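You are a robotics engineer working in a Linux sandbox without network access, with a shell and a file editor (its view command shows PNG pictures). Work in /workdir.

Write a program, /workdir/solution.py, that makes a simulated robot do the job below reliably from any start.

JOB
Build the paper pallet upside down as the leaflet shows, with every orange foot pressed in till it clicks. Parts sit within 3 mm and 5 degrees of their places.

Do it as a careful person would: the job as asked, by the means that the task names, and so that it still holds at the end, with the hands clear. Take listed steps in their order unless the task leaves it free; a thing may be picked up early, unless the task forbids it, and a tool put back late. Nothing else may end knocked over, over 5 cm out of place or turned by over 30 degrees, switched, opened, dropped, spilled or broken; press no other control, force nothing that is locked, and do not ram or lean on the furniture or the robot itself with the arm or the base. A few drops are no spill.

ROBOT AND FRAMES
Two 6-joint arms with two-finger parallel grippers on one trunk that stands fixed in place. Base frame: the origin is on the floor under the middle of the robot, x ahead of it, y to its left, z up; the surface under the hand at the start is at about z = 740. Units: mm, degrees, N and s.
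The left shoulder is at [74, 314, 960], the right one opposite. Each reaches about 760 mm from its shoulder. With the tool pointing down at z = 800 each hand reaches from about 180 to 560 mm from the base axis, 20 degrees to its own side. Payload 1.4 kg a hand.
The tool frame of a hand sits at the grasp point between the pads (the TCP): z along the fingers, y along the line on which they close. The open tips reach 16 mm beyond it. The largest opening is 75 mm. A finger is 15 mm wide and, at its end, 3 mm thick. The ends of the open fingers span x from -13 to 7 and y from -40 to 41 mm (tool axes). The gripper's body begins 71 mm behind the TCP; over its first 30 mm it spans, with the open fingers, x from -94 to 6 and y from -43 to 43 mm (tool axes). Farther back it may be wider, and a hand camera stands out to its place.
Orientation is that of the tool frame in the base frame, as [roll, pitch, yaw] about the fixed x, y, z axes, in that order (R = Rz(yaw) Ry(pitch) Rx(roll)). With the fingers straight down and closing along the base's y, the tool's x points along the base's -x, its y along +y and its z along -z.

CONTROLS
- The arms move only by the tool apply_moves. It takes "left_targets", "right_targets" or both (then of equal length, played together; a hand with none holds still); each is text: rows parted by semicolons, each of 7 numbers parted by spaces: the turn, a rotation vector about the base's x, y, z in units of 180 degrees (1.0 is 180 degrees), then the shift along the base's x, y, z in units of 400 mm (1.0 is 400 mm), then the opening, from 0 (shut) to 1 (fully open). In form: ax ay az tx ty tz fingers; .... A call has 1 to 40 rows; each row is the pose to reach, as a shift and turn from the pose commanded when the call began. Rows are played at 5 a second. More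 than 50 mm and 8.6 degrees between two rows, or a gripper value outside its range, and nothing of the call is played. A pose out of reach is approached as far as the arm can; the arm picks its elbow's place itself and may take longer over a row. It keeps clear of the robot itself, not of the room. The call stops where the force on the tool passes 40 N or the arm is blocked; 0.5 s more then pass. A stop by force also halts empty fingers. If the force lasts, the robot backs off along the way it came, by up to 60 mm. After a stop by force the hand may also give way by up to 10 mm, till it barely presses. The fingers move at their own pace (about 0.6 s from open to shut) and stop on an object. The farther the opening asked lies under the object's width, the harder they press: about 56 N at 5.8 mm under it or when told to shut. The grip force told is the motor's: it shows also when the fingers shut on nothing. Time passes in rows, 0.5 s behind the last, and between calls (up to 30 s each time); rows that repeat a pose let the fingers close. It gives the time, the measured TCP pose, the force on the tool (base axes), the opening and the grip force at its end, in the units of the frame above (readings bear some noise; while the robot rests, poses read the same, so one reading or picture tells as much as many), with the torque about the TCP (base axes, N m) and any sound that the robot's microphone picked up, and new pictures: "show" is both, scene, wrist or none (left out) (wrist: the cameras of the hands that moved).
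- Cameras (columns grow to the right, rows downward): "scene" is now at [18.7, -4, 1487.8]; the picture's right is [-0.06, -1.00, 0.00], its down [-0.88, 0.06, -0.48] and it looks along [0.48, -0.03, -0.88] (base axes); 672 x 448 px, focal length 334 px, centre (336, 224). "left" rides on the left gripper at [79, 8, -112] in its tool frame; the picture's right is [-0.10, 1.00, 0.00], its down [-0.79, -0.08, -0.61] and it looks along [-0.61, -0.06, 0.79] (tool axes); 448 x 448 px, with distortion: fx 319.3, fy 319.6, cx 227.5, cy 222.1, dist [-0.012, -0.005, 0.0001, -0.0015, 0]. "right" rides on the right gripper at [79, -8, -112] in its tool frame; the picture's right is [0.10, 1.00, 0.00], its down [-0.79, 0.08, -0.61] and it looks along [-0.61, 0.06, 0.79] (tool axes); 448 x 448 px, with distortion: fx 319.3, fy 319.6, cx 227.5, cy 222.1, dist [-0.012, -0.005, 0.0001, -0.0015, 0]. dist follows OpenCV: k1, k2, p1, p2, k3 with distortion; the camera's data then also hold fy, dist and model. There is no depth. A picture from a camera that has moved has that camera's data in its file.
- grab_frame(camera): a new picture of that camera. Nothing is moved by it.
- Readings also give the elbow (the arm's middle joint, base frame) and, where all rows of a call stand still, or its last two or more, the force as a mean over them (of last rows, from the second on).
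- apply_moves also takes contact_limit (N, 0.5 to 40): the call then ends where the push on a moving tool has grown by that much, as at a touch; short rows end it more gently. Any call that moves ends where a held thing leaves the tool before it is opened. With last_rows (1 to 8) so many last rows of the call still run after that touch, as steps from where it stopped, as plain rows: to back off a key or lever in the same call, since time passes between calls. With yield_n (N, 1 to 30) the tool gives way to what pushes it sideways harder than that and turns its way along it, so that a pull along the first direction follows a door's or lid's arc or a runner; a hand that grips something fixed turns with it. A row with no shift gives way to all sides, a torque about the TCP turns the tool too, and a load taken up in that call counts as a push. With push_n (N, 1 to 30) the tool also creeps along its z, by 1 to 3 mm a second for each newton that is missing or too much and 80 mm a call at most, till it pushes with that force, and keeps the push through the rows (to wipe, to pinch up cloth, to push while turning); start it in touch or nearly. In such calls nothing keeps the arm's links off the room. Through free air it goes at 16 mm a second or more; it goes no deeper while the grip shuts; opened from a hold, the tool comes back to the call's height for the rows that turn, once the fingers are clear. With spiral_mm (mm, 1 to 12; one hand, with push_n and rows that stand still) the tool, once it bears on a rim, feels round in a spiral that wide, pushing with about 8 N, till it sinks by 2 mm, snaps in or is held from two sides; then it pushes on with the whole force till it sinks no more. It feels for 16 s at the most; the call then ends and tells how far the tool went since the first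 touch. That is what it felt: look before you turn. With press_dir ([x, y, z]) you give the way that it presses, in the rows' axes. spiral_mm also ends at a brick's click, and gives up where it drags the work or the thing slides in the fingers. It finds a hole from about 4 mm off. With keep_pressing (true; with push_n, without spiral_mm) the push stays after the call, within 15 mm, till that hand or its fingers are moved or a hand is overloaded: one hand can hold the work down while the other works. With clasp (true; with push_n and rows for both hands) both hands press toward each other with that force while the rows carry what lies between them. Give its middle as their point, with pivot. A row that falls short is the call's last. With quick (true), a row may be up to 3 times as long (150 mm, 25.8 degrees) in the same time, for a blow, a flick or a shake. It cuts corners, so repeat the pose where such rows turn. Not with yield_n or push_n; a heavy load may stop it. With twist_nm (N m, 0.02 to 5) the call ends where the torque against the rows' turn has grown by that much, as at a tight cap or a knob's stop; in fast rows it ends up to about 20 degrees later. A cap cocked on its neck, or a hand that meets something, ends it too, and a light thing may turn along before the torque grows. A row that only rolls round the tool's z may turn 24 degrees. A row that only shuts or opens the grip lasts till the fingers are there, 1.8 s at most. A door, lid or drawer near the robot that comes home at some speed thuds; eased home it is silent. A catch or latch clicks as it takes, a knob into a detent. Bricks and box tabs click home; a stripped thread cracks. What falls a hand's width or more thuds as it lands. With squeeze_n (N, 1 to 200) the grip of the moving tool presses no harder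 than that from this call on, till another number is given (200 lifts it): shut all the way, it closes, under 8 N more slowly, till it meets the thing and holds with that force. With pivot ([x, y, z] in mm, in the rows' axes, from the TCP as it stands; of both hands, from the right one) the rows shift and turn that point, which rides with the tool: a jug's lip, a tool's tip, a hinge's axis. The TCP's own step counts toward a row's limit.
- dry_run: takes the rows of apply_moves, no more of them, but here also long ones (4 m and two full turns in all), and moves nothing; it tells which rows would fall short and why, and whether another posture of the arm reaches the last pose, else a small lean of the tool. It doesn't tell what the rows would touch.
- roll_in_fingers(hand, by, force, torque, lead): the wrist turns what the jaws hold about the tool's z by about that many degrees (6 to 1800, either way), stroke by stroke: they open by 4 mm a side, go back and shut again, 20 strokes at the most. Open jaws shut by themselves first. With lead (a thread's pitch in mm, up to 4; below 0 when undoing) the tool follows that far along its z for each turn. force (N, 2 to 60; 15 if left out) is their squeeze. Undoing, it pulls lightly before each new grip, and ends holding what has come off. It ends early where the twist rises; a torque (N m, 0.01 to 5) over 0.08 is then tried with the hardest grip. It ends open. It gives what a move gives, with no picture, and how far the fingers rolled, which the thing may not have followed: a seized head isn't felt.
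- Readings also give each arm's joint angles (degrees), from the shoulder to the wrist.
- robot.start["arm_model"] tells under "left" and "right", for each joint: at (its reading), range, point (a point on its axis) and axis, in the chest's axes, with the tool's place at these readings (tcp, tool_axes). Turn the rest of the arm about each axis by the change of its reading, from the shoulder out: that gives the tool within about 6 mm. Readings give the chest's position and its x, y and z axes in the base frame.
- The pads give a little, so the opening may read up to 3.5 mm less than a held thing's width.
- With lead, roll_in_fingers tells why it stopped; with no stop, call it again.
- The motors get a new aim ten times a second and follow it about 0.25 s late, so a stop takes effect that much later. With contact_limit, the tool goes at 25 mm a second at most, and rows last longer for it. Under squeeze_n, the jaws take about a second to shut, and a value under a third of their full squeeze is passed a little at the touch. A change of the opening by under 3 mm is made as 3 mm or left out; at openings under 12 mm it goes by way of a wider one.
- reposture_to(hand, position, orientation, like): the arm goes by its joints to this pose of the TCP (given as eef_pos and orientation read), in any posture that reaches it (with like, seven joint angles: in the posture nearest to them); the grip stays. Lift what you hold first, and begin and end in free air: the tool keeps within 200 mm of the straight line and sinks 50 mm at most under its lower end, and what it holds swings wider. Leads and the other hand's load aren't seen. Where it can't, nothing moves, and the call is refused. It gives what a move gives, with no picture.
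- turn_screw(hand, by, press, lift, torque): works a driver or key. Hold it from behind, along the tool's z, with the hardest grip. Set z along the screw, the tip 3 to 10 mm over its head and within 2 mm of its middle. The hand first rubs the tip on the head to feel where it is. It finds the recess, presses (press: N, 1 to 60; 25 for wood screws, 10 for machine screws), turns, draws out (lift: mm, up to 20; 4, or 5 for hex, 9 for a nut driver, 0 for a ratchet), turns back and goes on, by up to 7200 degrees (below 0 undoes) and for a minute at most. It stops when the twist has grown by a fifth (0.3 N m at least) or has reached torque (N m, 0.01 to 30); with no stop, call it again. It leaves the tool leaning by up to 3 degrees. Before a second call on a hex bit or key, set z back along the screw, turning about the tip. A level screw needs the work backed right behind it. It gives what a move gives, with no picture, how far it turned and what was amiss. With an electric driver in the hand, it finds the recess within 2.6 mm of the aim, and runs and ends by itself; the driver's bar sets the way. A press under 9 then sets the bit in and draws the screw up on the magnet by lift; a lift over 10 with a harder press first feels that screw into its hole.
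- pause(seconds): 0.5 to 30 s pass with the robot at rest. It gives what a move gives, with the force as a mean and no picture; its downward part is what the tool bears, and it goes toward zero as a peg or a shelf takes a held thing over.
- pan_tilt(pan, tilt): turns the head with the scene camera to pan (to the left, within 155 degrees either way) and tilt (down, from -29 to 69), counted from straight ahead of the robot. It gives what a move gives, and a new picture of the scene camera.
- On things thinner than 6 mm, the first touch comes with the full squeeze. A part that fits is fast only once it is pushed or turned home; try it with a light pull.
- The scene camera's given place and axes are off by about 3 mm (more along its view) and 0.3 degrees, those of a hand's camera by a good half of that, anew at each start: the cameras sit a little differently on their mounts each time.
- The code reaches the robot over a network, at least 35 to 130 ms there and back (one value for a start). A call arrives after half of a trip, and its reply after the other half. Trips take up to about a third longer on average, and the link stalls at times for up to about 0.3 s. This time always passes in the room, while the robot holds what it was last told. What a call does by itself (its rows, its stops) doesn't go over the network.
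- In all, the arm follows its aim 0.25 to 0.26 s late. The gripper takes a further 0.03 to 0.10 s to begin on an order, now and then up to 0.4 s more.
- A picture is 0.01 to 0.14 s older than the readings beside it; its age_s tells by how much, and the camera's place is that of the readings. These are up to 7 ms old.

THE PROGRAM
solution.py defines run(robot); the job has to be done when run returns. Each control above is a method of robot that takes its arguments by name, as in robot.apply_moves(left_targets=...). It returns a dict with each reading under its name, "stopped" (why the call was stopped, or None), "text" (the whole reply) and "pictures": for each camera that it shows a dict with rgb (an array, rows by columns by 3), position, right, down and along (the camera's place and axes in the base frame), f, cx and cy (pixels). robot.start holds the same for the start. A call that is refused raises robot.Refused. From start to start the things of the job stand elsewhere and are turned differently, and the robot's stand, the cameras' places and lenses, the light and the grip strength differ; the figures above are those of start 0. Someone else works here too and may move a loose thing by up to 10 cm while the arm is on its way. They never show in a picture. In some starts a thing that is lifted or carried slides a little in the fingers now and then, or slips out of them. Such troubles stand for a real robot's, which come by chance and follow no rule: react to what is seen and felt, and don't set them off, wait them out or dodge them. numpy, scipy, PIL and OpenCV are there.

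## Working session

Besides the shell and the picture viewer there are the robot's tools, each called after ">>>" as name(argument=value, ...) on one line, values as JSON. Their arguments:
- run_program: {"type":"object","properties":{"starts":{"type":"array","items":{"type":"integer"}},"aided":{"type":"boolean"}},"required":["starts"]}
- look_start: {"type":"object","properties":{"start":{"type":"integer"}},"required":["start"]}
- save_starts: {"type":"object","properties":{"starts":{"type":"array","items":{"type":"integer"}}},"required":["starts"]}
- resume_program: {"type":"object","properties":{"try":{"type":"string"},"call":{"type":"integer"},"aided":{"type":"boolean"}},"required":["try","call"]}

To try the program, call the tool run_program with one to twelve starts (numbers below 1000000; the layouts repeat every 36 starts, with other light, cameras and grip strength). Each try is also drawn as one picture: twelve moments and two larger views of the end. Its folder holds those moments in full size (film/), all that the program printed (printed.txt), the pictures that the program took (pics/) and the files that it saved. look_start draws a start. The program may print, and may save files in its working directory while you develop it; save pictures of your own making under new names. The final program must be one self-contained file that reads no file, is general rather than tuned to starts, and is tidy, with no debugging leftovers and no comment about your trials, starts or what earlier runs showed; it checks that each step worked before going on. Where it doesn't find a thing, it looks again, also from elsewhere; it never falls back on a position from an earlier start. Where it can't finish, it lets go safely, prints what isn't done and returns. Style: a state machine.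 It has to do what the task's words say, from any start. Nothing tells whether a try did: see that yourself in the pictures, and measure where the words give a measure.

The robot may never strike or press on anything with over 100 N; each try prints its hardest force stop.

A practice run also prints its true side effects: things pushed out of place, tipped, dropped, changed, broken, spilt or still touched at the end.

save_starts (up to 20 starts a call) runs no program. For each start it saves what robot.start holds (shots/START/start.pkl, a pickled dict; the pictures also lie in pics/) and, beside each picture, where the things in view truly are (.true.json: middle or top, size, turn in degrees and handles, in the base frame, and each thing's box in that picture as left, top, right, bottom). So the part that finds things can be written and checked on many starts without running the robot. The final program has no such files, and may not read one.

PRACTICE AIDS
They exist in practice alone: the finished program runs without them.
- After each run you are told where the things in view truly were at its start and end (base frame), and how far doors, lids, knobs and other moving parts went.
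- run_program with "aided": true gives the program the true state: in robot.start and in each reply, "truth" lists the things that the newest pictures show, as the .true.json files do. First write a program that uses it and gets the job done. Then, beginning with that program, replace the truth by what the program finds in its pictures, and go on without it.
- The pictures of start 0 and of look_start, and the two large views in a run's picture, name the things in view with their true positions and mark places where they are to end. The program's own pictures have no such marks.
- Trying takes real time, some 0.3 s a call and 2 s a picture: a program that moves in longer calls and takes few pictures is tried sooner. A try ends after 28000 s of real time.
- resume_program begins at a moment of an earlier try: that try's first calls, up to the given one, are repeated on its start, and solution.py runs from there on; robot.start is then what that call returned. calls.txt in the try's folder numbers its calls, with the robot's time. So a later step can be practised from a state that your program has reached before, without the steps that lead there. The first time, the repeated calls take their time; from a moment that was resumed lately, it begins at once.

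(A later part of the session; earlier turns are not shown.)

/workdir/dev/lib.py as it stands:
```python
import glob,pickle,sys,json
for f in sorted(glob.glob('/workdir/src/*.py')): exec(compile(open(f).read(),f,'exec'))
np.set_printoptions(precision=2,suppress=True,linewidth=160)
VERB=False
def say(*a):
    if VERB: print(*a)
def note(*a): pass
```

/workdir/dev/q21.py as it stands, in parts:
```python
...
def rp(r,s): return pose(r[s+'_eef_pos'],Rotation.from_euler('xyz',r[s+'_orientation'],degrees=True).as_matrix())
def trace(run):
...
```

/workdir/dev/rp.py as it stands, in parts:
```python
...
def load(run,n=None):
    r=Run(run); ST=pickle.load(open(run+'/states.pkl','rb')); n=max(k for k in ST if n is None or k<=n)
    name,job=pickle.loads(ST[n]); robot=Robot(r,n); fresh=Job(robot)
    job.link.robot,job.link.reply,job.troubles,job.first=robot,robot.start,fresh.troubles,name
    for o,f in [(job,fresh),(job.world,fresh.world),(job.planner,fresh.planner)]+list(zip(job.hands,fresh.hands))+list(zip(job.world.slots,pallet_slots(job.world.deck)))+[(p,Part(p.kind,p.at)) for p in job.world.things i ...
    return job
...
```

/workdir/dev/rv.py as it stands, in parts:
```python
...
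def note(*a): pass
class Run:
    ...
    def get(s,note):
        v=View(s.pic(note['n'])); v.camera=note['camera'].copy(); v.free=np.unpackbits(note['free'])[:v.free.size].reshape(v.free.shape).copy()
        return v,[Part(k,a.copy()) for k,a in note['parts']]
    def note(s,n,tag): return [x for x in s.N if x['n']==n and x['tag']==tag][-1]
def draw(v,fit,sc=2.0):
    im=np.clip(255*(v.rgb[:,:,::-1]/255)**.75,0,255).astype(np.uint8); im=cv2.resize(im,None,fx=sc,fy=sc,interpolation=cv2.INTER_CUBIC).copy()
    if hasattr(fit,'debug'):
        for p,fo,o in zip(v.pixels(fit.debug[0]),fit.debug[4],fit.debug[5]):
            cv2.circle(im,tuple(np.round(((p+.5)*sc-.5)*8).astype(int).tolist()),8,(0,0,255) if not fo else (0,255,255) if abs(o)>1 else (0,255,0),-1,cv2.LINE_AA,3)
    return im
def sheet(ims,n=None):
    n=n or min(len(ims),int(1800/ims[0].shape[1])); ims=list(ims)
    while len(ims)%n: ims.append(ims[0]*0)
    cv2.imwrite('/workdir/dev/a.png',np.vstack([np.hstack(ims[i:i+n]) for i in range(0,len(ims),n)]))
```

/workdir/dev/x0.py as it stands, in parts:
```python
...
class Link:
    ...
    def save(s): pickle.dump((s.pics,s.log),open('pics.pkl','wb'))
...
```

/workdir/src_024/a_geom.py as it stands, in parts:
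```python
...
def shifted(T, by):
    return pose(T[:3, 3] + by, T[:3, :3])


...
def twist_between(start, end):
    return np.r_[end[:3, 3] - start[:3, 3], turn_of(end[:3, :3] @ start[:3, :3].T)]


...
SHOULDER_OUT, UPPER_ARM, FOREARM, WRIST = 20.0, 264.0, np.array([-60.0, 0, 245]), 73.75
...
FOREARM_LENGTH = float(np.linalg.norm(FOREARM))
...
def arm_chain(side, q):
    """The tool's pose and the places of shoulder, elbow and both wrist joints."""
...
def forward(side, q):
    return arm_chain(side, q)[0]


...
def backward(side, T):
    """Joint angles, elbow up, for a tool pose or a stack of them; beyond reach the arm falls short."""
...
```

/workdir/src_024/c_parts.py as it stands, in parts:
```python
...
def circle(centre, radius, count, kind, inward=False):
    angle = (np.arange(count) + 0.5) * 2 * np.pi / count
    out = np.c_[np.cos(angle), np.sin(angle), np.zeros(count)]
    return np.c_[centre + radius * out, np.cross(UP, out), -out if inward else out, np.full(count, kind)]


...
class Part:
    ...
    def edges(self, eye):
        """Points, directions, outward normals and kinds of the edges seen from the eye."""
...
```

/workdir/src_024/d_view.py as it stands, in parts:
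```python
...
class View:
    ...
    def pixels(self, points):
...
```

```bash
cd /workdir && cat > dev/q27.py <<'EOF'
__name__='x'
exec(open('/workdir/dev/q21.py').read())
LONGEST_REACH=UPPER_ARM+FOREARM_LENGTH-0.001
for run in sys.argv[1].split(','):
    ST=pickle.load(open(run+'/states.pkl','rb')); keys=sorted(ST); H={h.side:h for h in pickle.loads(ST[keys[len(keys)//3]])[1].hands}
    for n,s,Q,q,r in trace(run):
        if int(sys.argv[2])<=n<int(sys.argv[3]) and Q[-1,2]<float(sys.argv[4]):
            sh=H[s].calibration.x[12:15]
            ph=lambda T:backward(s,shifted(T,sh))
            Tr=rp(r,s)
            print(n,s[0],'el %.1f read %.1f phys %.1f'%(Q[-1,2],q[2],ph(Tr)[2]),'fk-read',np.abs(twist_between(forward(s,q),Tr)).max().round(1),'read-aim',(q-Q[-1]).round(1),'H2',(ph(Tr)-ph(forward(s,Q[-1]))).round(1),'elbow',np.round(arm_chain(s,q)[1][1]-r[s+'_elbow'],1) if s+'_elbow' in r else '')
EOF
python dev/q27.py runs/025_start50 200 300 46; python dev/q27.py runs/025_start46 100 600 50 | head -24
```

```text
225 r el 31.4 read 32.1 phys 52.0 fk-read 0.5 read-aim [ 0.1 -0.5  0.7 -0.1  1.1  0.8] H2 [-0.  -0.3  0.2  0.2  1.1  0.8] elbow [-0.4 -0.2 -0.1]
229 r el 22.7 read 18.5 phys 48.7 fk-read 0.3 read-aim [-0.3  2.1 -4.2  3.5 -0.7 -0.9] H2 [-0.4  0.5 -0.9  1.8 -0.7 -1. ] elbow [ 0.  -0.2  0.4]
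233 r el 25.3 read 28.1 phys 50.7 fk-read 0.3 read-aim [-0.1 -0.1  2.8 -2.3 -0.4 -0.2] H2 [-0.1  1.   0.8 -1.3 -0.4 -0.3] elbow [-0.6 -0.5 -0.1]
236 r el 29.0 read 24.9 phys 48.0 fk-read 0.4 read-aim [-0.6  3.5 -4.1  2.8  0.5  0.5] H2 [-0.7  2.4 -1.7  1.4  0.5  0.5] elbow [-0.2 -0.3  0.3]
240 r el 41.7 read 41.5 phys 57.1 fk-read 0.3 read-aim [-1.1 -0.5 -0.2  1.4 -1.5 -0.9] H2 [-1.2 -0.3 -0.5  1.7 -1.4 -1.2] elbow [ 0.2 -0.1  0.2]
244 r el 36.6 read 35.5 phys 54.1 fk-read 0.3 read-aim [-1.  -1.3 -1.1  0.9 -1.6 -0.6] H2 [-1.1 -1.5 -0.8  0.9 -1.7 -0.6] elbow [ 0.3  0.3 -0. ]
245 r el 42.2 read 41.5 phys 57.1 fk-read 0.3 read-aim [-0.2 -0.3 -0.7 -1.2 -1.   0.6] H2 [-0.2 -0.3 -0.7 -1.1 -1.1  0.6] elbow [ 0.4 -0.1  0.6]
246 r el 44.4 read 41.8 phys 57.7 fk-read 0.6 read-aim [-1.  -0.3 -2.6  2.1 -1.4 -0.7] H2 [-1.1 -0.7 -2.1  2.  -1.4 -0.8] elbow [-0.4 -0.2 -0.3]
247 r el 44.4 read 42.0 phys 57.9 fk-read 0.8 read-aim [-0.9 -0.4 -2.4  1.9 -1.4 -0.7] H2 [-1.  -0.7 -1.9  1.8 -1.4 -0.8] elbow [-0.1  0.2  0.2]
248 r el 44.4 read 42.3 phys 58.3 fk-read 0.5 read-aim [-0.9 -0.5 -2.1  1.4 -1.3 -0.4] H2 [-1.  -0.9 -1.5  1.2 -1.4 -0.5] elbow [-0.2  0.4 -0.1]
249 r el 36.2 read 32.8 phys 51.0 fk-read 0.7 read-aim [-0.1  3.5 -3.4  0.8  0.2  0.6] H2 [-0.1  2.8 -1.6 -0.2  0.2  0.6] elbow [ 0.1  0.4 -0.4]
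250 r el 20.1 read 15.9 phys 44.5 fk-read 0.3 read-aim [-0.   2.9 -4.2 -0.   0.1  0.5] H2 [-0.1  1.2 -0.7 -1.8 -0.1  0.5] elbow [-0.1  0.2 -0. ]
253 r el 35.3 read 28.4 phys 49.8 fk-read 0.6 read-aim [-0.6  4.6 -6.9  4.3  0.2 -0. ] H2 [-0.6  3.1 -3.6  2.5  0.3 -0. ] elbow [-0.   0.5 -0.3]
257 r el 36.9 read 31.7 phys 52.2 fk-read 0.4 read-aim [-0.8  1.7 -5.2  3.4 -1.5 -0.8] H2 [-0.8  0.5 -3.   2.4 -1.5 -0.9] elbow [-0.4  0.3 -0.5]
259 r el 34.6 read 27.9 phys 51.1 fk-read 0.8 read-aim [-1.   1.  -6.7  4.  -1.5 -0.8] H2 [-1.  -0.8 -3.2  2.4 -1.5 -0.9] elbow [0.1 0.  0.1]
260 r el 36.6 read 33.2 phys 52.9 fk-read 0.4 read-aim [-0.1  3.8 -3.4  1.5  0.2  0. ] H2 [-0.2  3.1 -1.8  0.7  0.3 -0.1] elbow [ 0.  -0.2  0.4]
261 r el 43.0 read 39.9 phys 56.9 fk-read 0.2 read-aim [-1.  -0.  -3.1  3.1 -1.4 -1. ] H2 [-1.  -0.4 -2.4  3.  -1.4 -1.2] elbow [-0.5  0.2  0.3]
262 r el 43.0 read 39.2 phys 56.8 fk-read 0.4 read-aim [-1.   0.3 -3.8  3.2 -1.4 -1. ] H2 [-1.  -0.4 -2.6  2.8 -1.4 -1.2] elbow [ 0.1 -0.3 -0.1]
263 r el 32.7 read 27.1 phys 50.3 fk-read 0.7 read-aim [-0.4  3.1 -5.6  1.2 -1.  -0.8] H2 [-0.4  1.5 -2.4 -0.3 -1.  -0.8] elbow [-0.5  0.3 -0.6]
288 r el 40.7 read 37.9 phys 56.5 fk-read 0.5 read-aim [-0.2 -0.9 -2.8  1.5 -0.5 -0.4] H2 [-0.3 -1.4 -2.   1.1 -0.5 -0.5] elbow [-0.   0.3 -0.2]
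290 r el 43.6 read 41.4 phys 60.0 fk-read 0.4 read-aim [-0.2  2.2 -2.2  0.7 -1.  -0.4] H2 [-0.2  1.8 -1.3  0.2 -1.  -0.5] elbow [-0.1  0.  -0.3]
164 l el 48.7 read 50.8 phys 36.5 fk-read 0.3 read-aim [-0.   1.5  2.1 -1.4 -0.1 -0.1] H2 [-0.   0.7  3.7 -2.1 -0.1 -0. ] elbow [ 0.3 -0.3 -0.4]
228 r el 49.7 read 51.2 phys 47.0 fk-read 0.1 read-aim [ 0.1 -1.4  1.5 -1.3 -0.9 -0.6] H2 [ 0.1 -1.3  1.5 -1.2 -0.9 -0.5] elbow [ 0.2  0.2 -0. ]
249 r el 45.0 read 47.3 phys 43.0 fk-read 0.1 read-aim [-0.4  1.1  2.3 -1.6 -0.8 -0.9] H2 [-0.4  0.9  2.7 -1.8 -0.7 -0.9] elbow [-0.1 -0.5  0.1]
358 l el 46.6 read 48.3 phys 31.4 fk-read 0.6 read-aim [ 0.4 -1.7  1.7 -1.4 -0.8 -0.6] H2 [ 0.4 -2.4  3.3 -2.1 -0.7 -0.6] elbow [ 0.2 -0.2 -0.3]
359 l el 46.6 read 47.9 phys 31.2 fk-read 1.0 read-aim [ 0.3 -1.6  1.3 -1.  -0.7 -0.4] H2 [ 0.3 -2.4  3.1 -2.  -0.8 -0.5] elbow [0.5 0.3 0.4]
360 l el 43.8 read 45.3 phys 25.9 fk-read 0.4 read-aim [ 0.3  1.7  1.5 -1.1 -0.4 -0.1] H2 [ 0.3  0.8  3.4 -1.8 -0.4  0. ] elbow [0.4 0.1 0.1]
432 l el 45.5 read 46.2 phys 30.8 fk-read 0.2 read-aim [ 0.2 -1.   0.7 -0.6 -0.8 -0.3] H2 [ 0.1 -1.2  1.3 -0.8 -0.9 -0.4] elbow [ 0.3  0.3 -0.1]
504 l el 49.9 read 49.4 phys 36.8 fk-read 0.4 read-aim [ 0.3  1.9 -0.5  1.3 -0.6  0.3] H2 [ 0.3  2.  -0.9  1.6 -0.6  0.3] elbow [ 0.1  0.4 -0.3]
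529 l el 42.0 read 43.4 phys 23.2 fk-read 0.4 read-aim [ 0.2 -1.3  1.4 -0.7  0.6  0.5] H2 [ 0.2 -4.8  8.8 -4.6  0.6  0.5] elbow [ 0.6 -0.2  0. ]
531 l el 44.4 read 43.7 phys 22.4 fk-read 0.1 read-aim [-0.2 -0.8 -0.7  1.8 -0.6 -0.3] H2 [-0.2 -0.3 -1.7  2.3 -0.6 -0.3] elbow [0.4 0.1 0.2]
532 l el 48.2 read 47.5 phys 31.1 fk-read 0.5 read-aim [-0.2  1.7 -0.7  0.8 -0.   0. ] H2 [-0.3  2.1 -1.7  1.4 -0.   0.1] elbow [-0. -0. -0.]
537 l el 42.0 read 43.0 phys 21.7 fk-read 0.6 read-aim [-0.2  1.7  1.  -0.6 -0.  -0.4] H2 [-0.2  0.9  2.4 -1.2  0.  -0.4] elbow [-0.2 -0.2 -0.4]
549 l el 49.4 read 50.5 phys 36.6 fk-read 0.4 read-aim [-0.3 -1.3  1.1  1.   0.5 -0.5] H2 [-0.3 -1.7  1.8  0.7  0.5 -0.5] elbow [-0.  -0.4 -0.3]
568 r el 46.2 read 47.0 phys 39.1 fk-read 0.3 read-aim [-0.1 -0.9  0.8 -0.9 -0.5  0.5] H2 [-0.1 -0.9  1.  -1.  -0.5  0.5] elbow [ 0.1  0.7 -0.2]
570 r el 43.6 read 45.0 phys 36.7 fk-read 0.3 read-aim [-0.3 -1.6  1.4  0.3  0.7 -0.7] H2 [-0.4 -1.9  2.1 -0.   0.7 -0.7] elbow [ 0.1  0.  -0.1]
571 r el 48.8 read 47.7 phys 40.1 fk-read 0.4 read-aim [-0.4 -1.  -1.1  1.3  0.4 -0.2] H2 [-0.4 -0.8 -1.2  1.3  0.3 -0.3] elbow [-0.2 -0.5 -0.4]
575 r el 46.0 read 46.6 phys 38.7 fk-read 0.3 read-aim [-0.4  2.   0.6 -0.8 -0.7 -0.3] H2 [-0.4  2.   0.6 -0.8 -0.8 -0.4] elbow [-0.1 -0.2 -0.2]
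```

```bash
cd /workdir && ls runs/025_start50/pics | grep scene | head -3; python - <<'EOF'
import glob,json
from PIL import Image
ims=[]
for r in ('025_start50','025_start46','025_start53'):
    f=sorted(glob.glob('runs/%s/pics/*scene.png'%r))[2]
    print(f,open(f[:-4]+'.json').read())
    im=Image.open(f).convert('RGB').crop((0,300,672,448)).resize((1344,296))
    ims.append(im)
o=Image.new('RGB',(1344,296*3))
for i,im in enumerate(ims): o.paste(im,(0,296*i))
o.save('dev/a.png')
EOF
```

```text
000_scene.json
000_scene.png
004_scene.json
runs/025_start50/pics/005_scene.png {"position": [22.9, 0.1, 1491.9], "right": [0.0011, -1.0, 0.0], "down": [-0.8482, -0.0009, -0.5296], "along": [0.5296, 0.0006, -0.8482], "f": 321.0, "cx": 336.0, "cy": 224.0, "age_s": 0.024}
runs/025_start46/pics/005_scene.png {"position": [22.9, -0.1, 1492.0], "right": [-0.0016, -1.0, 0.0], "down": [-0.8476, 0.0014, -0.5307], "along": [0.5307, -0.0009, -0.8476], "f": 344.0, "cx": 336.0, "cy": 224.0, "age_s": 0.132}
runs/025_start53/pics/005_scene.png {"position": [22.9, 0.1, 1491.9], "right": [0.0012, -1.0, 0.0], "down": [-0.8483, -0.001, -0.5296], "along": [0.5296, 0.0006, -0.8483], "f": 253.0, "cx": 336.0, "cy": 224.0, "age_s": 0.055}
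```

View /workdir/dev/a.png

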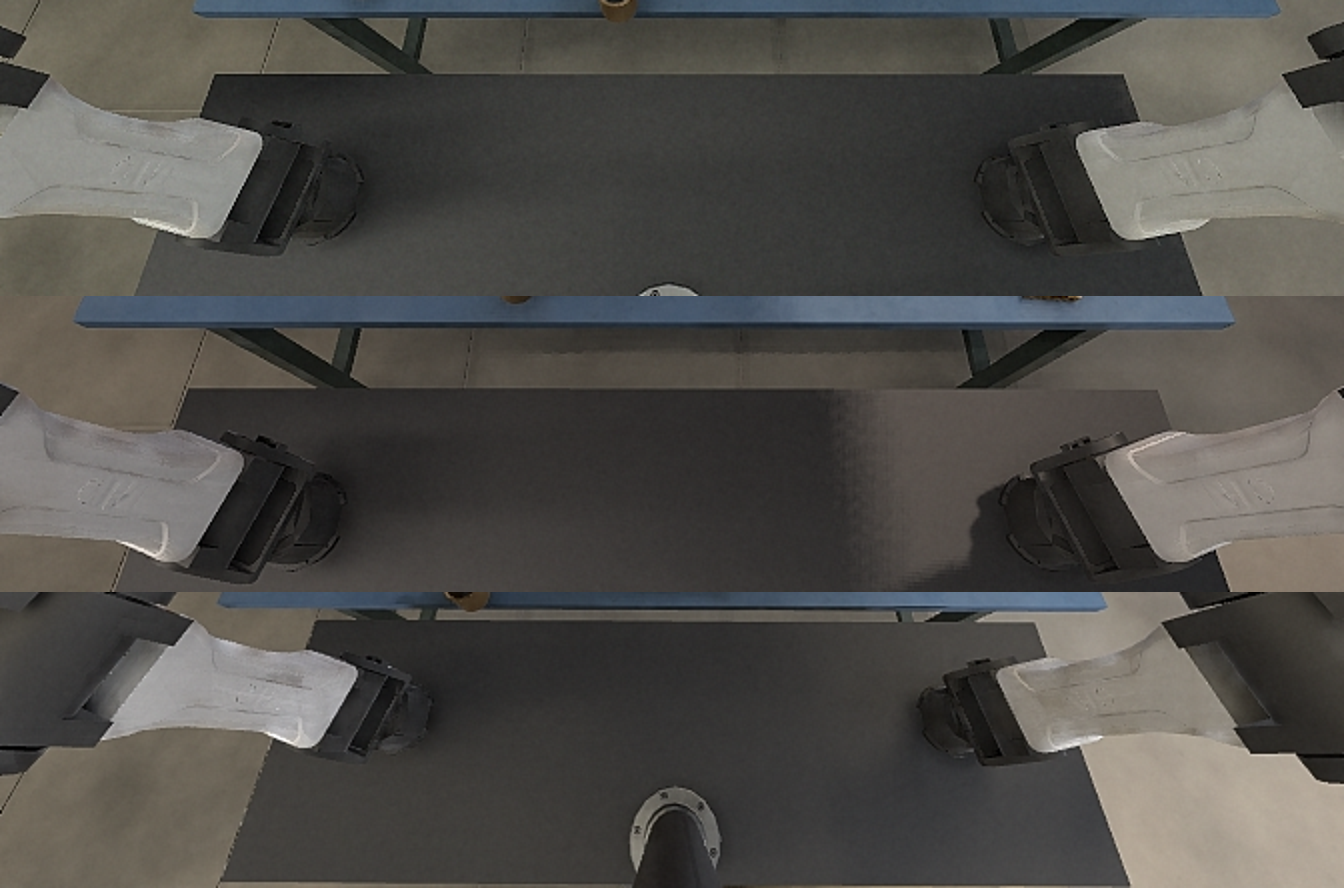

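```bash
cd /workdir && cat dev/ov.py dev/hv.py dev/rp.py; cat src/d_view.py
```

```text
# usage: ov.py RUNDIR calls [scale] [raw]  -> dev/a.png with fitted edges
import sys,pickle,cv2,numpy as np,glob
d=sys.argv[1]; N,C=pickle.load(open(d+'/notes.pkl','rb')); sc=float(sys.argv[3]) if len(sys.argv)>3 else .66; raw='raw' in sys.argv
idx=[]
for t in sys.argv[2].split(','):
    a=t.split('-'); idx+=list(range(int(a[0]),int(a[-1])+1))
ims=[]
files=sorted([f for f in glob.glob(d+'/pics/*.png') if '/000_' not in f],key=lambda f:int(f.split('/')[-1].split('_')[0]))
FILES=dict(zip([k+1 for k,c in enumerate(C) if c[0] in('grab_frame','pan_tilt')],files))
for i in idx:
    for f in [FILES[i]] if i in FILES else []:
        im=cv2.imread(f)
        if 'scene' in f: im=cv2.resize(im[20:330,110:560],(448,448),interpolation=cv2.INTER_CUBIC)
        im=(255*(im/255)**.75).astype(np.uint8); im=cv2.resize(im,None,fx=sc,fy=sc,interpolation=cv2.INTER_AREA if sc<1 else cv2.INTER_CUBIC).copy()
        last={n['tag']:n for n in N if n['n']==i}
        for n in last.values():
            if n['px'] is None or raw or 'scene' in f: continue
            for p,fo,o in zip(n['px'],n['found'],n['off']):
                c=(0,0,255) if not fo else (0,255,255) if abs(o)>1 else (255,255,0) if n['tag']!='look' else (0,255,0)
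                cv2.circle(im,tuple(np.round(((p+.5)*sc-.5)*8).astype(int).tolist()),8,c,-1,cv2.LINE_AA,3)
        cv2.putText(im,str(i),(4,im.shape[0]-8),0,.55,(0,255,255),1); ims.append(im)
n=min(len(ims),int(1800/ims[0].shape[1]))
while len(ims)%n: ims.append(ims[0]*0)
cv2.imwrite('/workdir/dev/a.png',np.vstack([np.hstack(ims[i:i+n]) for i in range(0,len(ims),n)]))
# hv.py RUN calls : hull overlay of the look's parts
exec(open('/workdir/dev/rv.py').read())
R=Run(sys.argv[1]); ims=[]
for n in map(int,sys.argv[2].split(',')):
    v,parts=R.get(R.note(n,'look')); sc=float(sys.argv[3]) if len(sys.argv)>3 else 1.3
    im=draw(v,None,sc)
    for p in parts:
        pts=p.edges(v.eye)[0]; pts=pts[(pts-v.eye)@v.camera[:3,2]>10]
        for q in v.pixels(pts): cv2.circle(im,tuple(np.round((q+.5)*sc-.5).astype(int).tolist()),1,(0,255,0),-1)
    p=R.pic(n); given=View(p).camera; print(n,'seen-given',twist_between(given,v.camera),[(p.kind,p.place.round(),round(heading(p.at[:3,0]))) for p in parts[1:]])
    ims.append(im)
sheet(ims)
# replay from a checkpoint with recorded replies:  job=load(run,n); play(job,until)
exec(open('/workdir/dev/rv.py').read())
import types; _m=sys.modules['sol']=types.ModuleType('sol'); vars(_m).update({k:v for k,v in globals().items() if isinstance(v,type)})
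def logcall(*a): pass
def checkpoint(*a): pass
def compare(*a): pass
def compare_world(*a): pass
class Done(BaseException): pass
class Robot:
    class Refused(Exception): pass
    def __init__(s,r,n):
        s.r,s.n,s.until=r,n,n
        s.start=[c[2] for c in r.C[:n] if 'left_eef_pos' in c[2]][-1]
    def __getattr__(s,name):
        def call(**a):
            if s.n>=s.until: s.asked=(name,a); raise Done()
            c=s.r.C[s.n]; s.n+=1
            assert c[0]==name,(s.n,c[0],name)
            x=dict(c[2]); x.setdefault('stopped',None)
            if name=='grab_frame': x['pictures']={a['camera']:s.r.pic(s.n)}
            return x
        return call
def _patch(old,new):
    for k,v in vars(new).items(): vars(old).setdefault(k,v)
def load(run,n=None):
    r=Run(run); ST=pickle.load(open(run+'/states.pkl','rb')); n=max(k for k in ST if n is None or k<=n)
    name,job=pickle.loads(ST[n]); robot=Robot(r,n); fresh=Job(robot)
    job.link.robot,job.link.reply,job.troubles,job.first=robot,robot.start,fresh.troubles,name
    for o,f in [(job,fresh),(job.world,fresh.world),(job.planner,fresh.planner)]+list(zip(job.hands,fresh.hands))+list(zip(job.world.slots,pallet_slots(job.world.deck)))+[(p,Part(p.kind,p.at)) for p in job.world.things if p.kind in SOLIDS]: _patch(o,f)
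    return job
def play(job,until):
    job.link.robot.until=until; job.prepare=lambda: getattr(job,job.first)
    try: job.run()
    except Done: pass


# ---------------------------------------------------------------- pictures

def paint(plane, pixels, value):
    """Fills the convex hull of these pixels."""
    cv2.fillConvexPoly(plane, cv2.convexHull(np.round(pixels * 8).astype(np.int32)), value, shift=3)


class View:
    """A picture with its camera's lens and pose, and its colours made independent of brightness."""

    def __init__(self, picture):
        axes = np.array([picture["right"], picture["down"], picture["along"]], float).T
        self.camera = pose(picture["position"], Rotation.from_matrix(axes).as_matrix())
        self.focus = float(picture["f"])
        self.lens = np.array([[self.focus, 0, picture["cx"]], [0, picture.get("fy", self.focus), picture["cy"]], [0, 0, 1]])
        self.bend = np.array(picture.get("dist", np.zeros(5)), float)
        self.rgb = self._balanced(cv2.GaussianBlur(np.asarray(picture["rgb"], np.float32), (0, 0), 0.6))
        self.free = np.zeros(self.rgb.shape[:2], np.uint8)
        self.free[2:-2, 2:-2] = 1
        log = np.log(self.rgb + 6)
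        self.warmth = log[..., 0] - log[..., 2]
        self.redness = log[..., 0] - log[..., 1]
        self.light = log[..., 1]

    @staticmethod
    def _balanced(rgb):
        """Takes out the colour cast, as far as the blue table shows it."""
        red, green, blue = np.log(rgb[::3, ::3].reshape(-1, 3).T + 6)
        table = (red - blue < -0.1) & (red - green < -0.03) & (green > 3.3)
        if table.sum() < 600:
            return rgb
        warmer = np.clip(-0.37 - np.percentile((red - blue)[table], 25), -0.08, 0.2)
        redder = np.clip(-0.19 - np.percentile((red - green)[table], 25), -0.04, 0.08)
        return rgb * np.exp([redder, 0, redder - warmer]).astype(np.float32)

    @property
    def eye(self):
        return self.camera[:3, 3]

    def pixels(self, points):
        local = (points - self.eye) @ self.camera[:3, :3]
        depth = np.maximum(local[..., 2], 1)
        x, y = np.clip(local[..., 0] / depth, -2, 2), np.clip(local[..., 1] / depth, -2, 2)
        k1, k2, p1, p2, k3 = self.bend
        r = x * x + y * y
        scale = 1 + r * (k1 + r * (k2 + r * k3))
        bent = np.stack([x * scale + 2 * p1 * x * y + p2 * (r + 2 * x * x),
                         y * scale + 2 * p2 * x * y + p1 * (r + 2 * y * y)], axis=-1)
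        return bent * np.diag(self.lens)[:2] + self.lens[:2, 2]

    def rays(self, pixels):
        flat = cv2.undistortPoints(np.asarray(pixels, float).reshape(-1, 1, 2), self.lens, self.bend)[:, 0]
        return unit(np.c_[flat, np.ones(len(flat))]) @ self.camera[:3, :3].T

    def on_level(self, pixels, height):
        rays = self.rays(pixels)
        return self.eye + rays * ((height - self.eye[2]) / np.minimum(rays[:, 2], -0.05))[:, None]

    @staticmethod
    def sample(plane, pixels, mode=cv2.INTER_LINEAR):
        grid = np.ascontiguousarray(pixels if pixels.ndim == 3 else pixels[None], np.float32)
        values = cv2.remap(plane, grid, None, mode)
        return values if pixels.ndim == 3 else values[0]

    def sees(self, pixels):
        return self.sample(self.free, pixels, cv2.INTER_NEAREST) > 0

    def shape_of(self, hulls):
        """The mask of the pixels that these convex hulls cover."""
        mask = np.zeros_like(self.free)
        for hull in hulls:
            paint(mask, self.pixels(hull), 1)
        return mask

    def covered_by(self, part):
        """The mask of the pixels that a part covers; one can see through a runner's holes."""
        mask = self.shape_of(part.hulls())
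        for x in (-HOLE_OUT, HOLE_OUT) if part.kind == "runner" else ():
            top, bottom = (self.shape_of([carry(part.at, circle(np.array([x, 0, z]), RUNNER_HOLE, 24, 0)[:, :3])])
                           for z in (RUNNER_HALF[2], RUNNER_BORE_DEPTH - RUNNER_HALF[2]))
            mask[(top & bottom) > 0] = 0
        return mask

    def edge_offsets(self, points, normals, kinds, reach):
        """Seeks each edge across its run. Gives which were found, and how far outward they lie, in pixels."""
        at = self.pixels(points)
        out = unit(self.pixels(points + 0.1 * normals) - at)
        steps = np.arange(-reach - 2.5, reach + 2.6, 0.5)
        line = at[:, None] + out[:, None] * steps[:, None]
        beside = np.c_[-out[:, 1], out[:, 0]][:, None]
        profile = sum(self.sample(self.rgb, line + k * beside) for k in (-1, 0, 1)) / 3
        free = self.sees(line)
        inner = (profile[:, :-10] + profile[:, 1:-9] + profile[:, 2:-8] + profile[:, 3:-7]) / 4
        outer = (profile[:, 7:-3] + profile[:, 8:-2] + profile[:, 9:-1] + profile[:, 10:]) / 4
        score = edge_scores(np.log(inner + 6), np.log(outer + 6), kinds) * (free[:, :-10] & free[:, 10:])
        best = (score * (1 - 0.4 * (steps[5:-5] / reach) ** 2)).argmax(axis=1)
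        each = np.arange(len(points))
        slope = ((profile[:, :-2] - profile[:, 2:]) * (inner - outer)[each, best][:, None]).sum(axis=2)
        near = best[:, None] + 4 + np.arange(-3, 4)
        weight = np.maximum(slope[each[:, None], near], 0) ** 2 + 1e-9
        contrast = np.log((inner[each, best].sum(axis=1) + 18) / (outer[each, best].sum(axis=1) + 18))
        offset = (weight * steps[1:-1][near]).sum(axis=1) / weight.sum(axis=1) - BLEED[kinds] - 0.25 * contrast
        found = self.rays(at + out * offset[:, None])
        return score[each, best] > 0.12, self.focus * (found * normals).sum(axis=1)


def ramp(value, low, high):
    return np.clip((value - low) / (high - low), 0, 1)


def edge_scores(inner, outer, kinds):
    """How well the step between two log colours suits each kind of edge."""
    step = inner - outer
    warmer, redder, brighter = step[..., 0] - step[..., 2], step[..., 0] - step[..., 1], step[..., 1]
    warmth, redness = inner[..., 0] - inner[..., 2], inner[..., 0] - inner[..., 1]
    card = ramp(warmth, 0.1, 0.3) * ramp(redness, 0.62, 0.5)
    orange, pink = ramp(redness, 0.35, 0.5) * 1.5 * redder, 1.5 * redness - 0.5 * warmth
    glare = np.maximum(3.75 * redder - 1.25 * warmer, 0.5 * brighter) * ramp(pink, -0.02, 0.06) * ramp(warmth, 0.1, 0.25)
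    choices = {
        WARM: card * (0.8 * warmer + 0.3 * step[..., 0]),
        BRIGHT: card * brighter,
        DISC: card * warmer,
        ORANGE: orange,
        GLOSS: np.maximum(orange, glare),
        PALE: card * (0.8 * brighter + 0.25 * step[..., 0]),
        TUBE: card * np.maximum(warmer, 0.6 * np.abs(brighter) + np.maximum(redder, -2.2 * redder)),
        BORE: card * brighter * ramp(warmth - warmer, 0.0, 0.15),
    }
    return np.choose(kinds[:, None], [choices[kind] for kind in EDGE_KINDS])


class Freedom:
    """A way in which parts may lie off their assumed poses: twists about a centre, scaled to one sigma."""

    def __init__(self, parts, centre, twists):
        self.parts, self.centre, self.twists = parts, np.array(centre, float), np.array(twists, float).reshape(-1, 6).T

    @classmethod
    def level(cls, parts, shift, turn, lift=0.0, tilt=0.0):
        spread = np.diag([shift, shift, lift, tilt, tilt, turn])
        return cls(parts, parts[0].place, spread[np.diag(spread) > 0])

    def motion(self, amounts):
        return nudged(pose(self.centre), self.twists @ amounts) @ pose(-self.centre)

    def velocities(self, points):
        turns = np.radians(self.twists[3:].T)
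        return self.twists[:3].T + np.cross(turns, (points - self.centre)[:, None])


class Fit:
    """Fits the edges of parts to a picture. A freedom whose parts are None belongs to the camera."""

    EDGE_NOISE = 0.8

    def __init__(self, view, parts, freedoms, screens=()):
        self.view, self.parts, self.freedoms, self.screens = view, parts, freedoms, list(screens)
        self.first_camera = view.camera.copy()
        self.first_poses = [part.at.copy() for part in parts]
        ends = np.cumsum([0] + [f.twists.shape[1] for f in freedoms])
        self.spans = [slice(a, b) for a, b in zip(ends, ends[1:])]
        self.amounts = np.zeros(ends[-1])
        self.doubt = np.eye(ends[-1])
        self.shown, self.matched = np.zeros(len(parts)), np.zeros(len(parts))

    def apply(self, amounts):
        self.amounts = amounts
        self.view.camera = self.first_camera
        for part, at in zip(self.parts, self.first_poses):
            part.at = at
        for freedom, span in list(zip(self.freedoms, self.spans))[::-1]:
            motion = freedom.motion(amounts[span])
            if freedom.parts is None:
                self.view.camera = motion @ self.view.camera
            for part in freedom.parts or ():
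                part.at = motion @ part.at

    def undo(self):
        self.apply(np.zeros(len(self.amounts)))

    def visible_edges(self):
        """Edge points in sight with their normals, kinds, parts' numbers and velocities per freedom."""
        eye, found = self.view.eye, []
        for number, part in enumerate(self.parts):
            points, _, normals, kinds = part.edges(eye)
            keep = self.view.sees(self.view.pixels(points)) if len(points) else np.zeros(0, bool)
            if not keep.any():
                continue
            points, normals, kinds = points[keep], normals[keep], kinds[keep]
            keep = np.ones(len(points), bool)
            for other in self.parts + self.screens:
                if other is not part:
                    alike = other.kind == part.kind and part.kind != "runner"
                    keep &= ~other.hides(eye, points, -0.5 if other.kind == "deck" else 1.5, np.inf if alike else -2.5)
            speeds = np.zeros((len(points), len(self.amounts), 3))
            for freedom, span in zip(self.freedoms, self.spans):
                if freedom.parts is None:
                    speeds[:, span] = -freedom.velocities(points)
                elif part in freedom.parts:
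                    speeds[:, span] = freedom.velocities(points)
            found.append([a[keep] for a in (points, normals, kinds, np.full(len(points), number), speeds)])
        if sum(len(f[0]) for f in found) < 6:
            return None
        return [np.concatenate(column) for column in zip(*found)]

    def search(self, blur=3.0, rounds=6):
        """Finds the rough match from far off, by the colours on either side of the edges."""
        view, random = self.view, np.random.default_rng(0)
        planes = np.dstack([ramp(view.warmth, 0.15, 0.45) * ramp(view.redness, 0.62, 0.5), ramp(view.redness, 0.45, 0.6),
                            0.7 * view.light]).astype(np.float32)
        weights = {WARM: (1, 0, 0.2), BRIGHT: (0.3, 0, 0.8), DISC: (1, 0, 0), ORANGE: (0, 1, 0),
                   GLOSS: (0, 1, 0.3), PALE: (0.5, 0, 0.8), TUBE: (1, 0, 0), BORE: (0, 0, 0.8)}
        weights = np.array([weights[kind] for kind in EDGE_KINDS], np.float32)
        best = self.amounts[None] + random.normal(size=(900, len(self.amounts)))
        best[0] = self.amounts
        for round_ in range(rounds):
            edges = self.visible_edges()
            if edges is None:
                return self
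            points, normals, kinds, _, speeds = edges
            width = max(1.0, blur * 0.8 ** round_)
            soft = cv2.GaussianBlur(planes, (0, 0), width * 0.7)
            out = unit(view.pixels(points + 0.1 * normals) - view.pixels(points)) * (width + 0.5)
            at = view.pixels(points + np.tensordot(best - self.amounts, speeds, (1, 1)))
            step = ((view.sample(soft, at - out) - view.sample(soft, at + out)) * weights[kinds]).sum(axis=2)
            score = (np.clip(step, -0.3, 0.7) * (view.sees(at - out) & view.sees(at + out))).sum(axis=1)
            best = best[np.argsort(0.25 * (best ** 2).sum(axis=1) - score)[:16]]
            self.apply(best[0])
            picks = random.integers(0, 16, (3, 250))
            best = np.vstack([best, best[picks[0]] + 0.6 * (best[picks[1]] - best[picks[2]])
                              + random.normal(size=(250, len(self.amounts))) * 0.25 * 0.6 ** round_])
        return self

    def refine(self, reaches=(6, 4, 3, 2, 2)):
        """Robust least squares on the edges found within these numbers of pixels."""
        prior = np.eye(len(self.amounts))
        for reach in reaches:
            edges = self.visible_edges()
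            if edges is None:
                self.shown[:], self.matched[:], self.doubt = 0, 0, prior
                break
            points, normals, kinds, owners, speeds = edges
            found, offsets = self.view.edge_offsets(points, normals, kinds, reach)
            scale = self.view.focus / np.linalg.norm(points - self.view.eye, axis=1)
            slopes = (speeds * normals[:, None]).sum(axis=2) * scale[:, None]
            step = np.zeros(len(self.amounts))
            for width in (reach, reach * 0.6, reach * 0.4, max(reach * 0.3, 1.0)):
                weight = found / (1 + ((offsets - slopes @ step) / width) ** 2) ** 2 / self.EDGE_NOISE ** 2
                self.doubt = np.linalg.inv(slopes.T @ (slopes * weight[:, None]) + prior)
                step = self.doubt @ (slopes.T @ (weight * offsets) - self.amounts)
            self.apply(self.amounts + step)
            good = found & (np.abs(offsets - slopes @ step) < 1.0)
            behind = self.view.sample(self.view.warmth, self.view.pixels(points + 3 * normals / scale[:, None]))
            telling = np.where((kinds == TUBE) & (behind > 0.15), 0.3, 1)
            self.shown = np.bincount(owners, telling, len(self.parts))
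            self.matched = np.bincount(owners, telling * good, len(self.parts))
            self.debug = (points, normals, kinds, owners, found, offsets - slopes @ step)  #DEV
        return self

    def share(self, part):
        """The share of the part's visible edges that were matched."""
        number = self.parts.index(part)
        return self.matched[number] / max(self.shown[number], 8)

    def count(self, part):
        return self.matched[self.parts.index(part)]

    def contradicts(self, part):
        """Whether much of the part should be in sight, and isn't there."""
        return self.shown[self.parts.index(part)] >= 25 and self.share(part) < 0.35

    def covariance(self, freedom):
        span = self.spans[self.freedoms.index(freedom)]
        return freedom.twists @ self.doubt[span, span] @ freedom.twists.T


def best_fit(view, part, freedoms, screens):
    """Fits one part with ever wider freedoms till it matches, searching for the last; gives the share matched."""
    start, best = part.at, (0.0, part.at)
    for freedom in freedoms:
        part.at = start
        fit = Fit(view, [part], [freedom], screens)
        share = (fit.search() if freedom is freedoms[-1] else fit).refine((5, 4, 3, 2, 2)).share(part)
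        say("      fit", round(share, 2), fit.shown, twist_between(start, part.at))  #DEV
        if share > best[0] + 0.07:
            best = (share, part.at)
            note("part", view, fit)  #DEV
        if best[0] > 0.8:
            break
    part.at = best[1] if best[0] > 0.45 else start
    return best[0]
```

```bash
cd /workdir && cat dev/rv.py | head -40; cat > dev/hv2.py <<'EOF'
# hv2.py RUN:call,call RUN:call  hull overlay
exec(open('/workdir/dev/rv.py').read())
ims=[]
for arg in sys.argv[1:]:
  run,calls=arg.split(':'); R=Run('runs/'+run)
  for n in map(int,calls.split(',')):
    v,parts=R.get(R.note(n,'look')); sc=1.0
    im=draw(v,None,sc)
    for p in parts:
        pts=p.edges(v.eye)[0]; pts=pts[(pts-v.eye)@v.camera[:3,2]>10]
        for q in v.pixels(pts): cv2.circle(im,tuple(np.round((q+.5)*sc-.5).astype(int).tolist()),1,(0,255,0),-1)
    cv2.putText(im,'%s %d'%(run[-2:],n),(4,440),0,.55,(0,255,255),1)
    ims.append(im)
sheet(ims)
EOF
python dev/hv2.py 025_start50:226,228,230,232 025_start53:208,210,212,214
```

```text
exec(open('/workdir/dev/lib.py').read())
def note(*a): pass
class Run:
    def __init__(s,d):
        s.d=d; s.N,s.C=pickle.load(open(d+'/notes.pkl','rb'))
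        files=sorted([f for f in glob.glob(d+'/pics/*.png') if '/000_' not in f],key=lambda f:int(f.split('/')[-1].split('_')[0]))
        s.F=dict(zip([k+1 for k,c in enumerate(s.C) if c[0] in('grab_frame','pan_tilt')],files))
    def pic(s,n):
        p=json.load(open(s.F[n][:-3]+'json')); p['rgb']=cv2.imread(s.F[n])[:,:,::-1]; return p
    def get(s,note):
        v=View(s.pic(note['n'])); v.camera=note['camera'].copy(); v.free=np.unpackbits(note['free'])[:v.free.size].reshape(v.free.shape).copy()
        return v,[Part(k,a.copy()) for k,a in note['parts']]
    def note(s,n,tag): return [x for x in s.N if x['n']==n and x['tag']==tag][-1]
def draw(v,fit,sc=2.0):
    im=np.clip(255*(v.rgb[:,:,::-1]/255)**.75,0,255).astype(np.uint8); im=cv2.resize(im,None,fx=sc,fy=sc,interpolation=cv2.INTER_CUBIC).copy()
    if hasattr(fit,'debug'):
        for p,fo,o in zip(v.pixels(fit.debug[0]),fit.debug[4],fit.debug[5]):
            cv2.circle(im,tuple(np.round(((p+.5)*sc-.5)*8).astype(int).tolist()),8,(0,0,255) if not fo else (0,255,255) if abs(o)>1 else (0,255,0),-1,cv2.LINE_AA,3)
    return im
def sheet(ims,n=None):
    n=n or min(len(ims),int(1800/ims[0].shape[1])); ims=list(ims)
    while len(ims)%n: ims.append(ims[0]*0)
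    cv2.imwrite('/workdir/dev/a.png',np.vstack([np.hstack(ims[i:i+n]) for i in range(0,len(ims),n)]))
```

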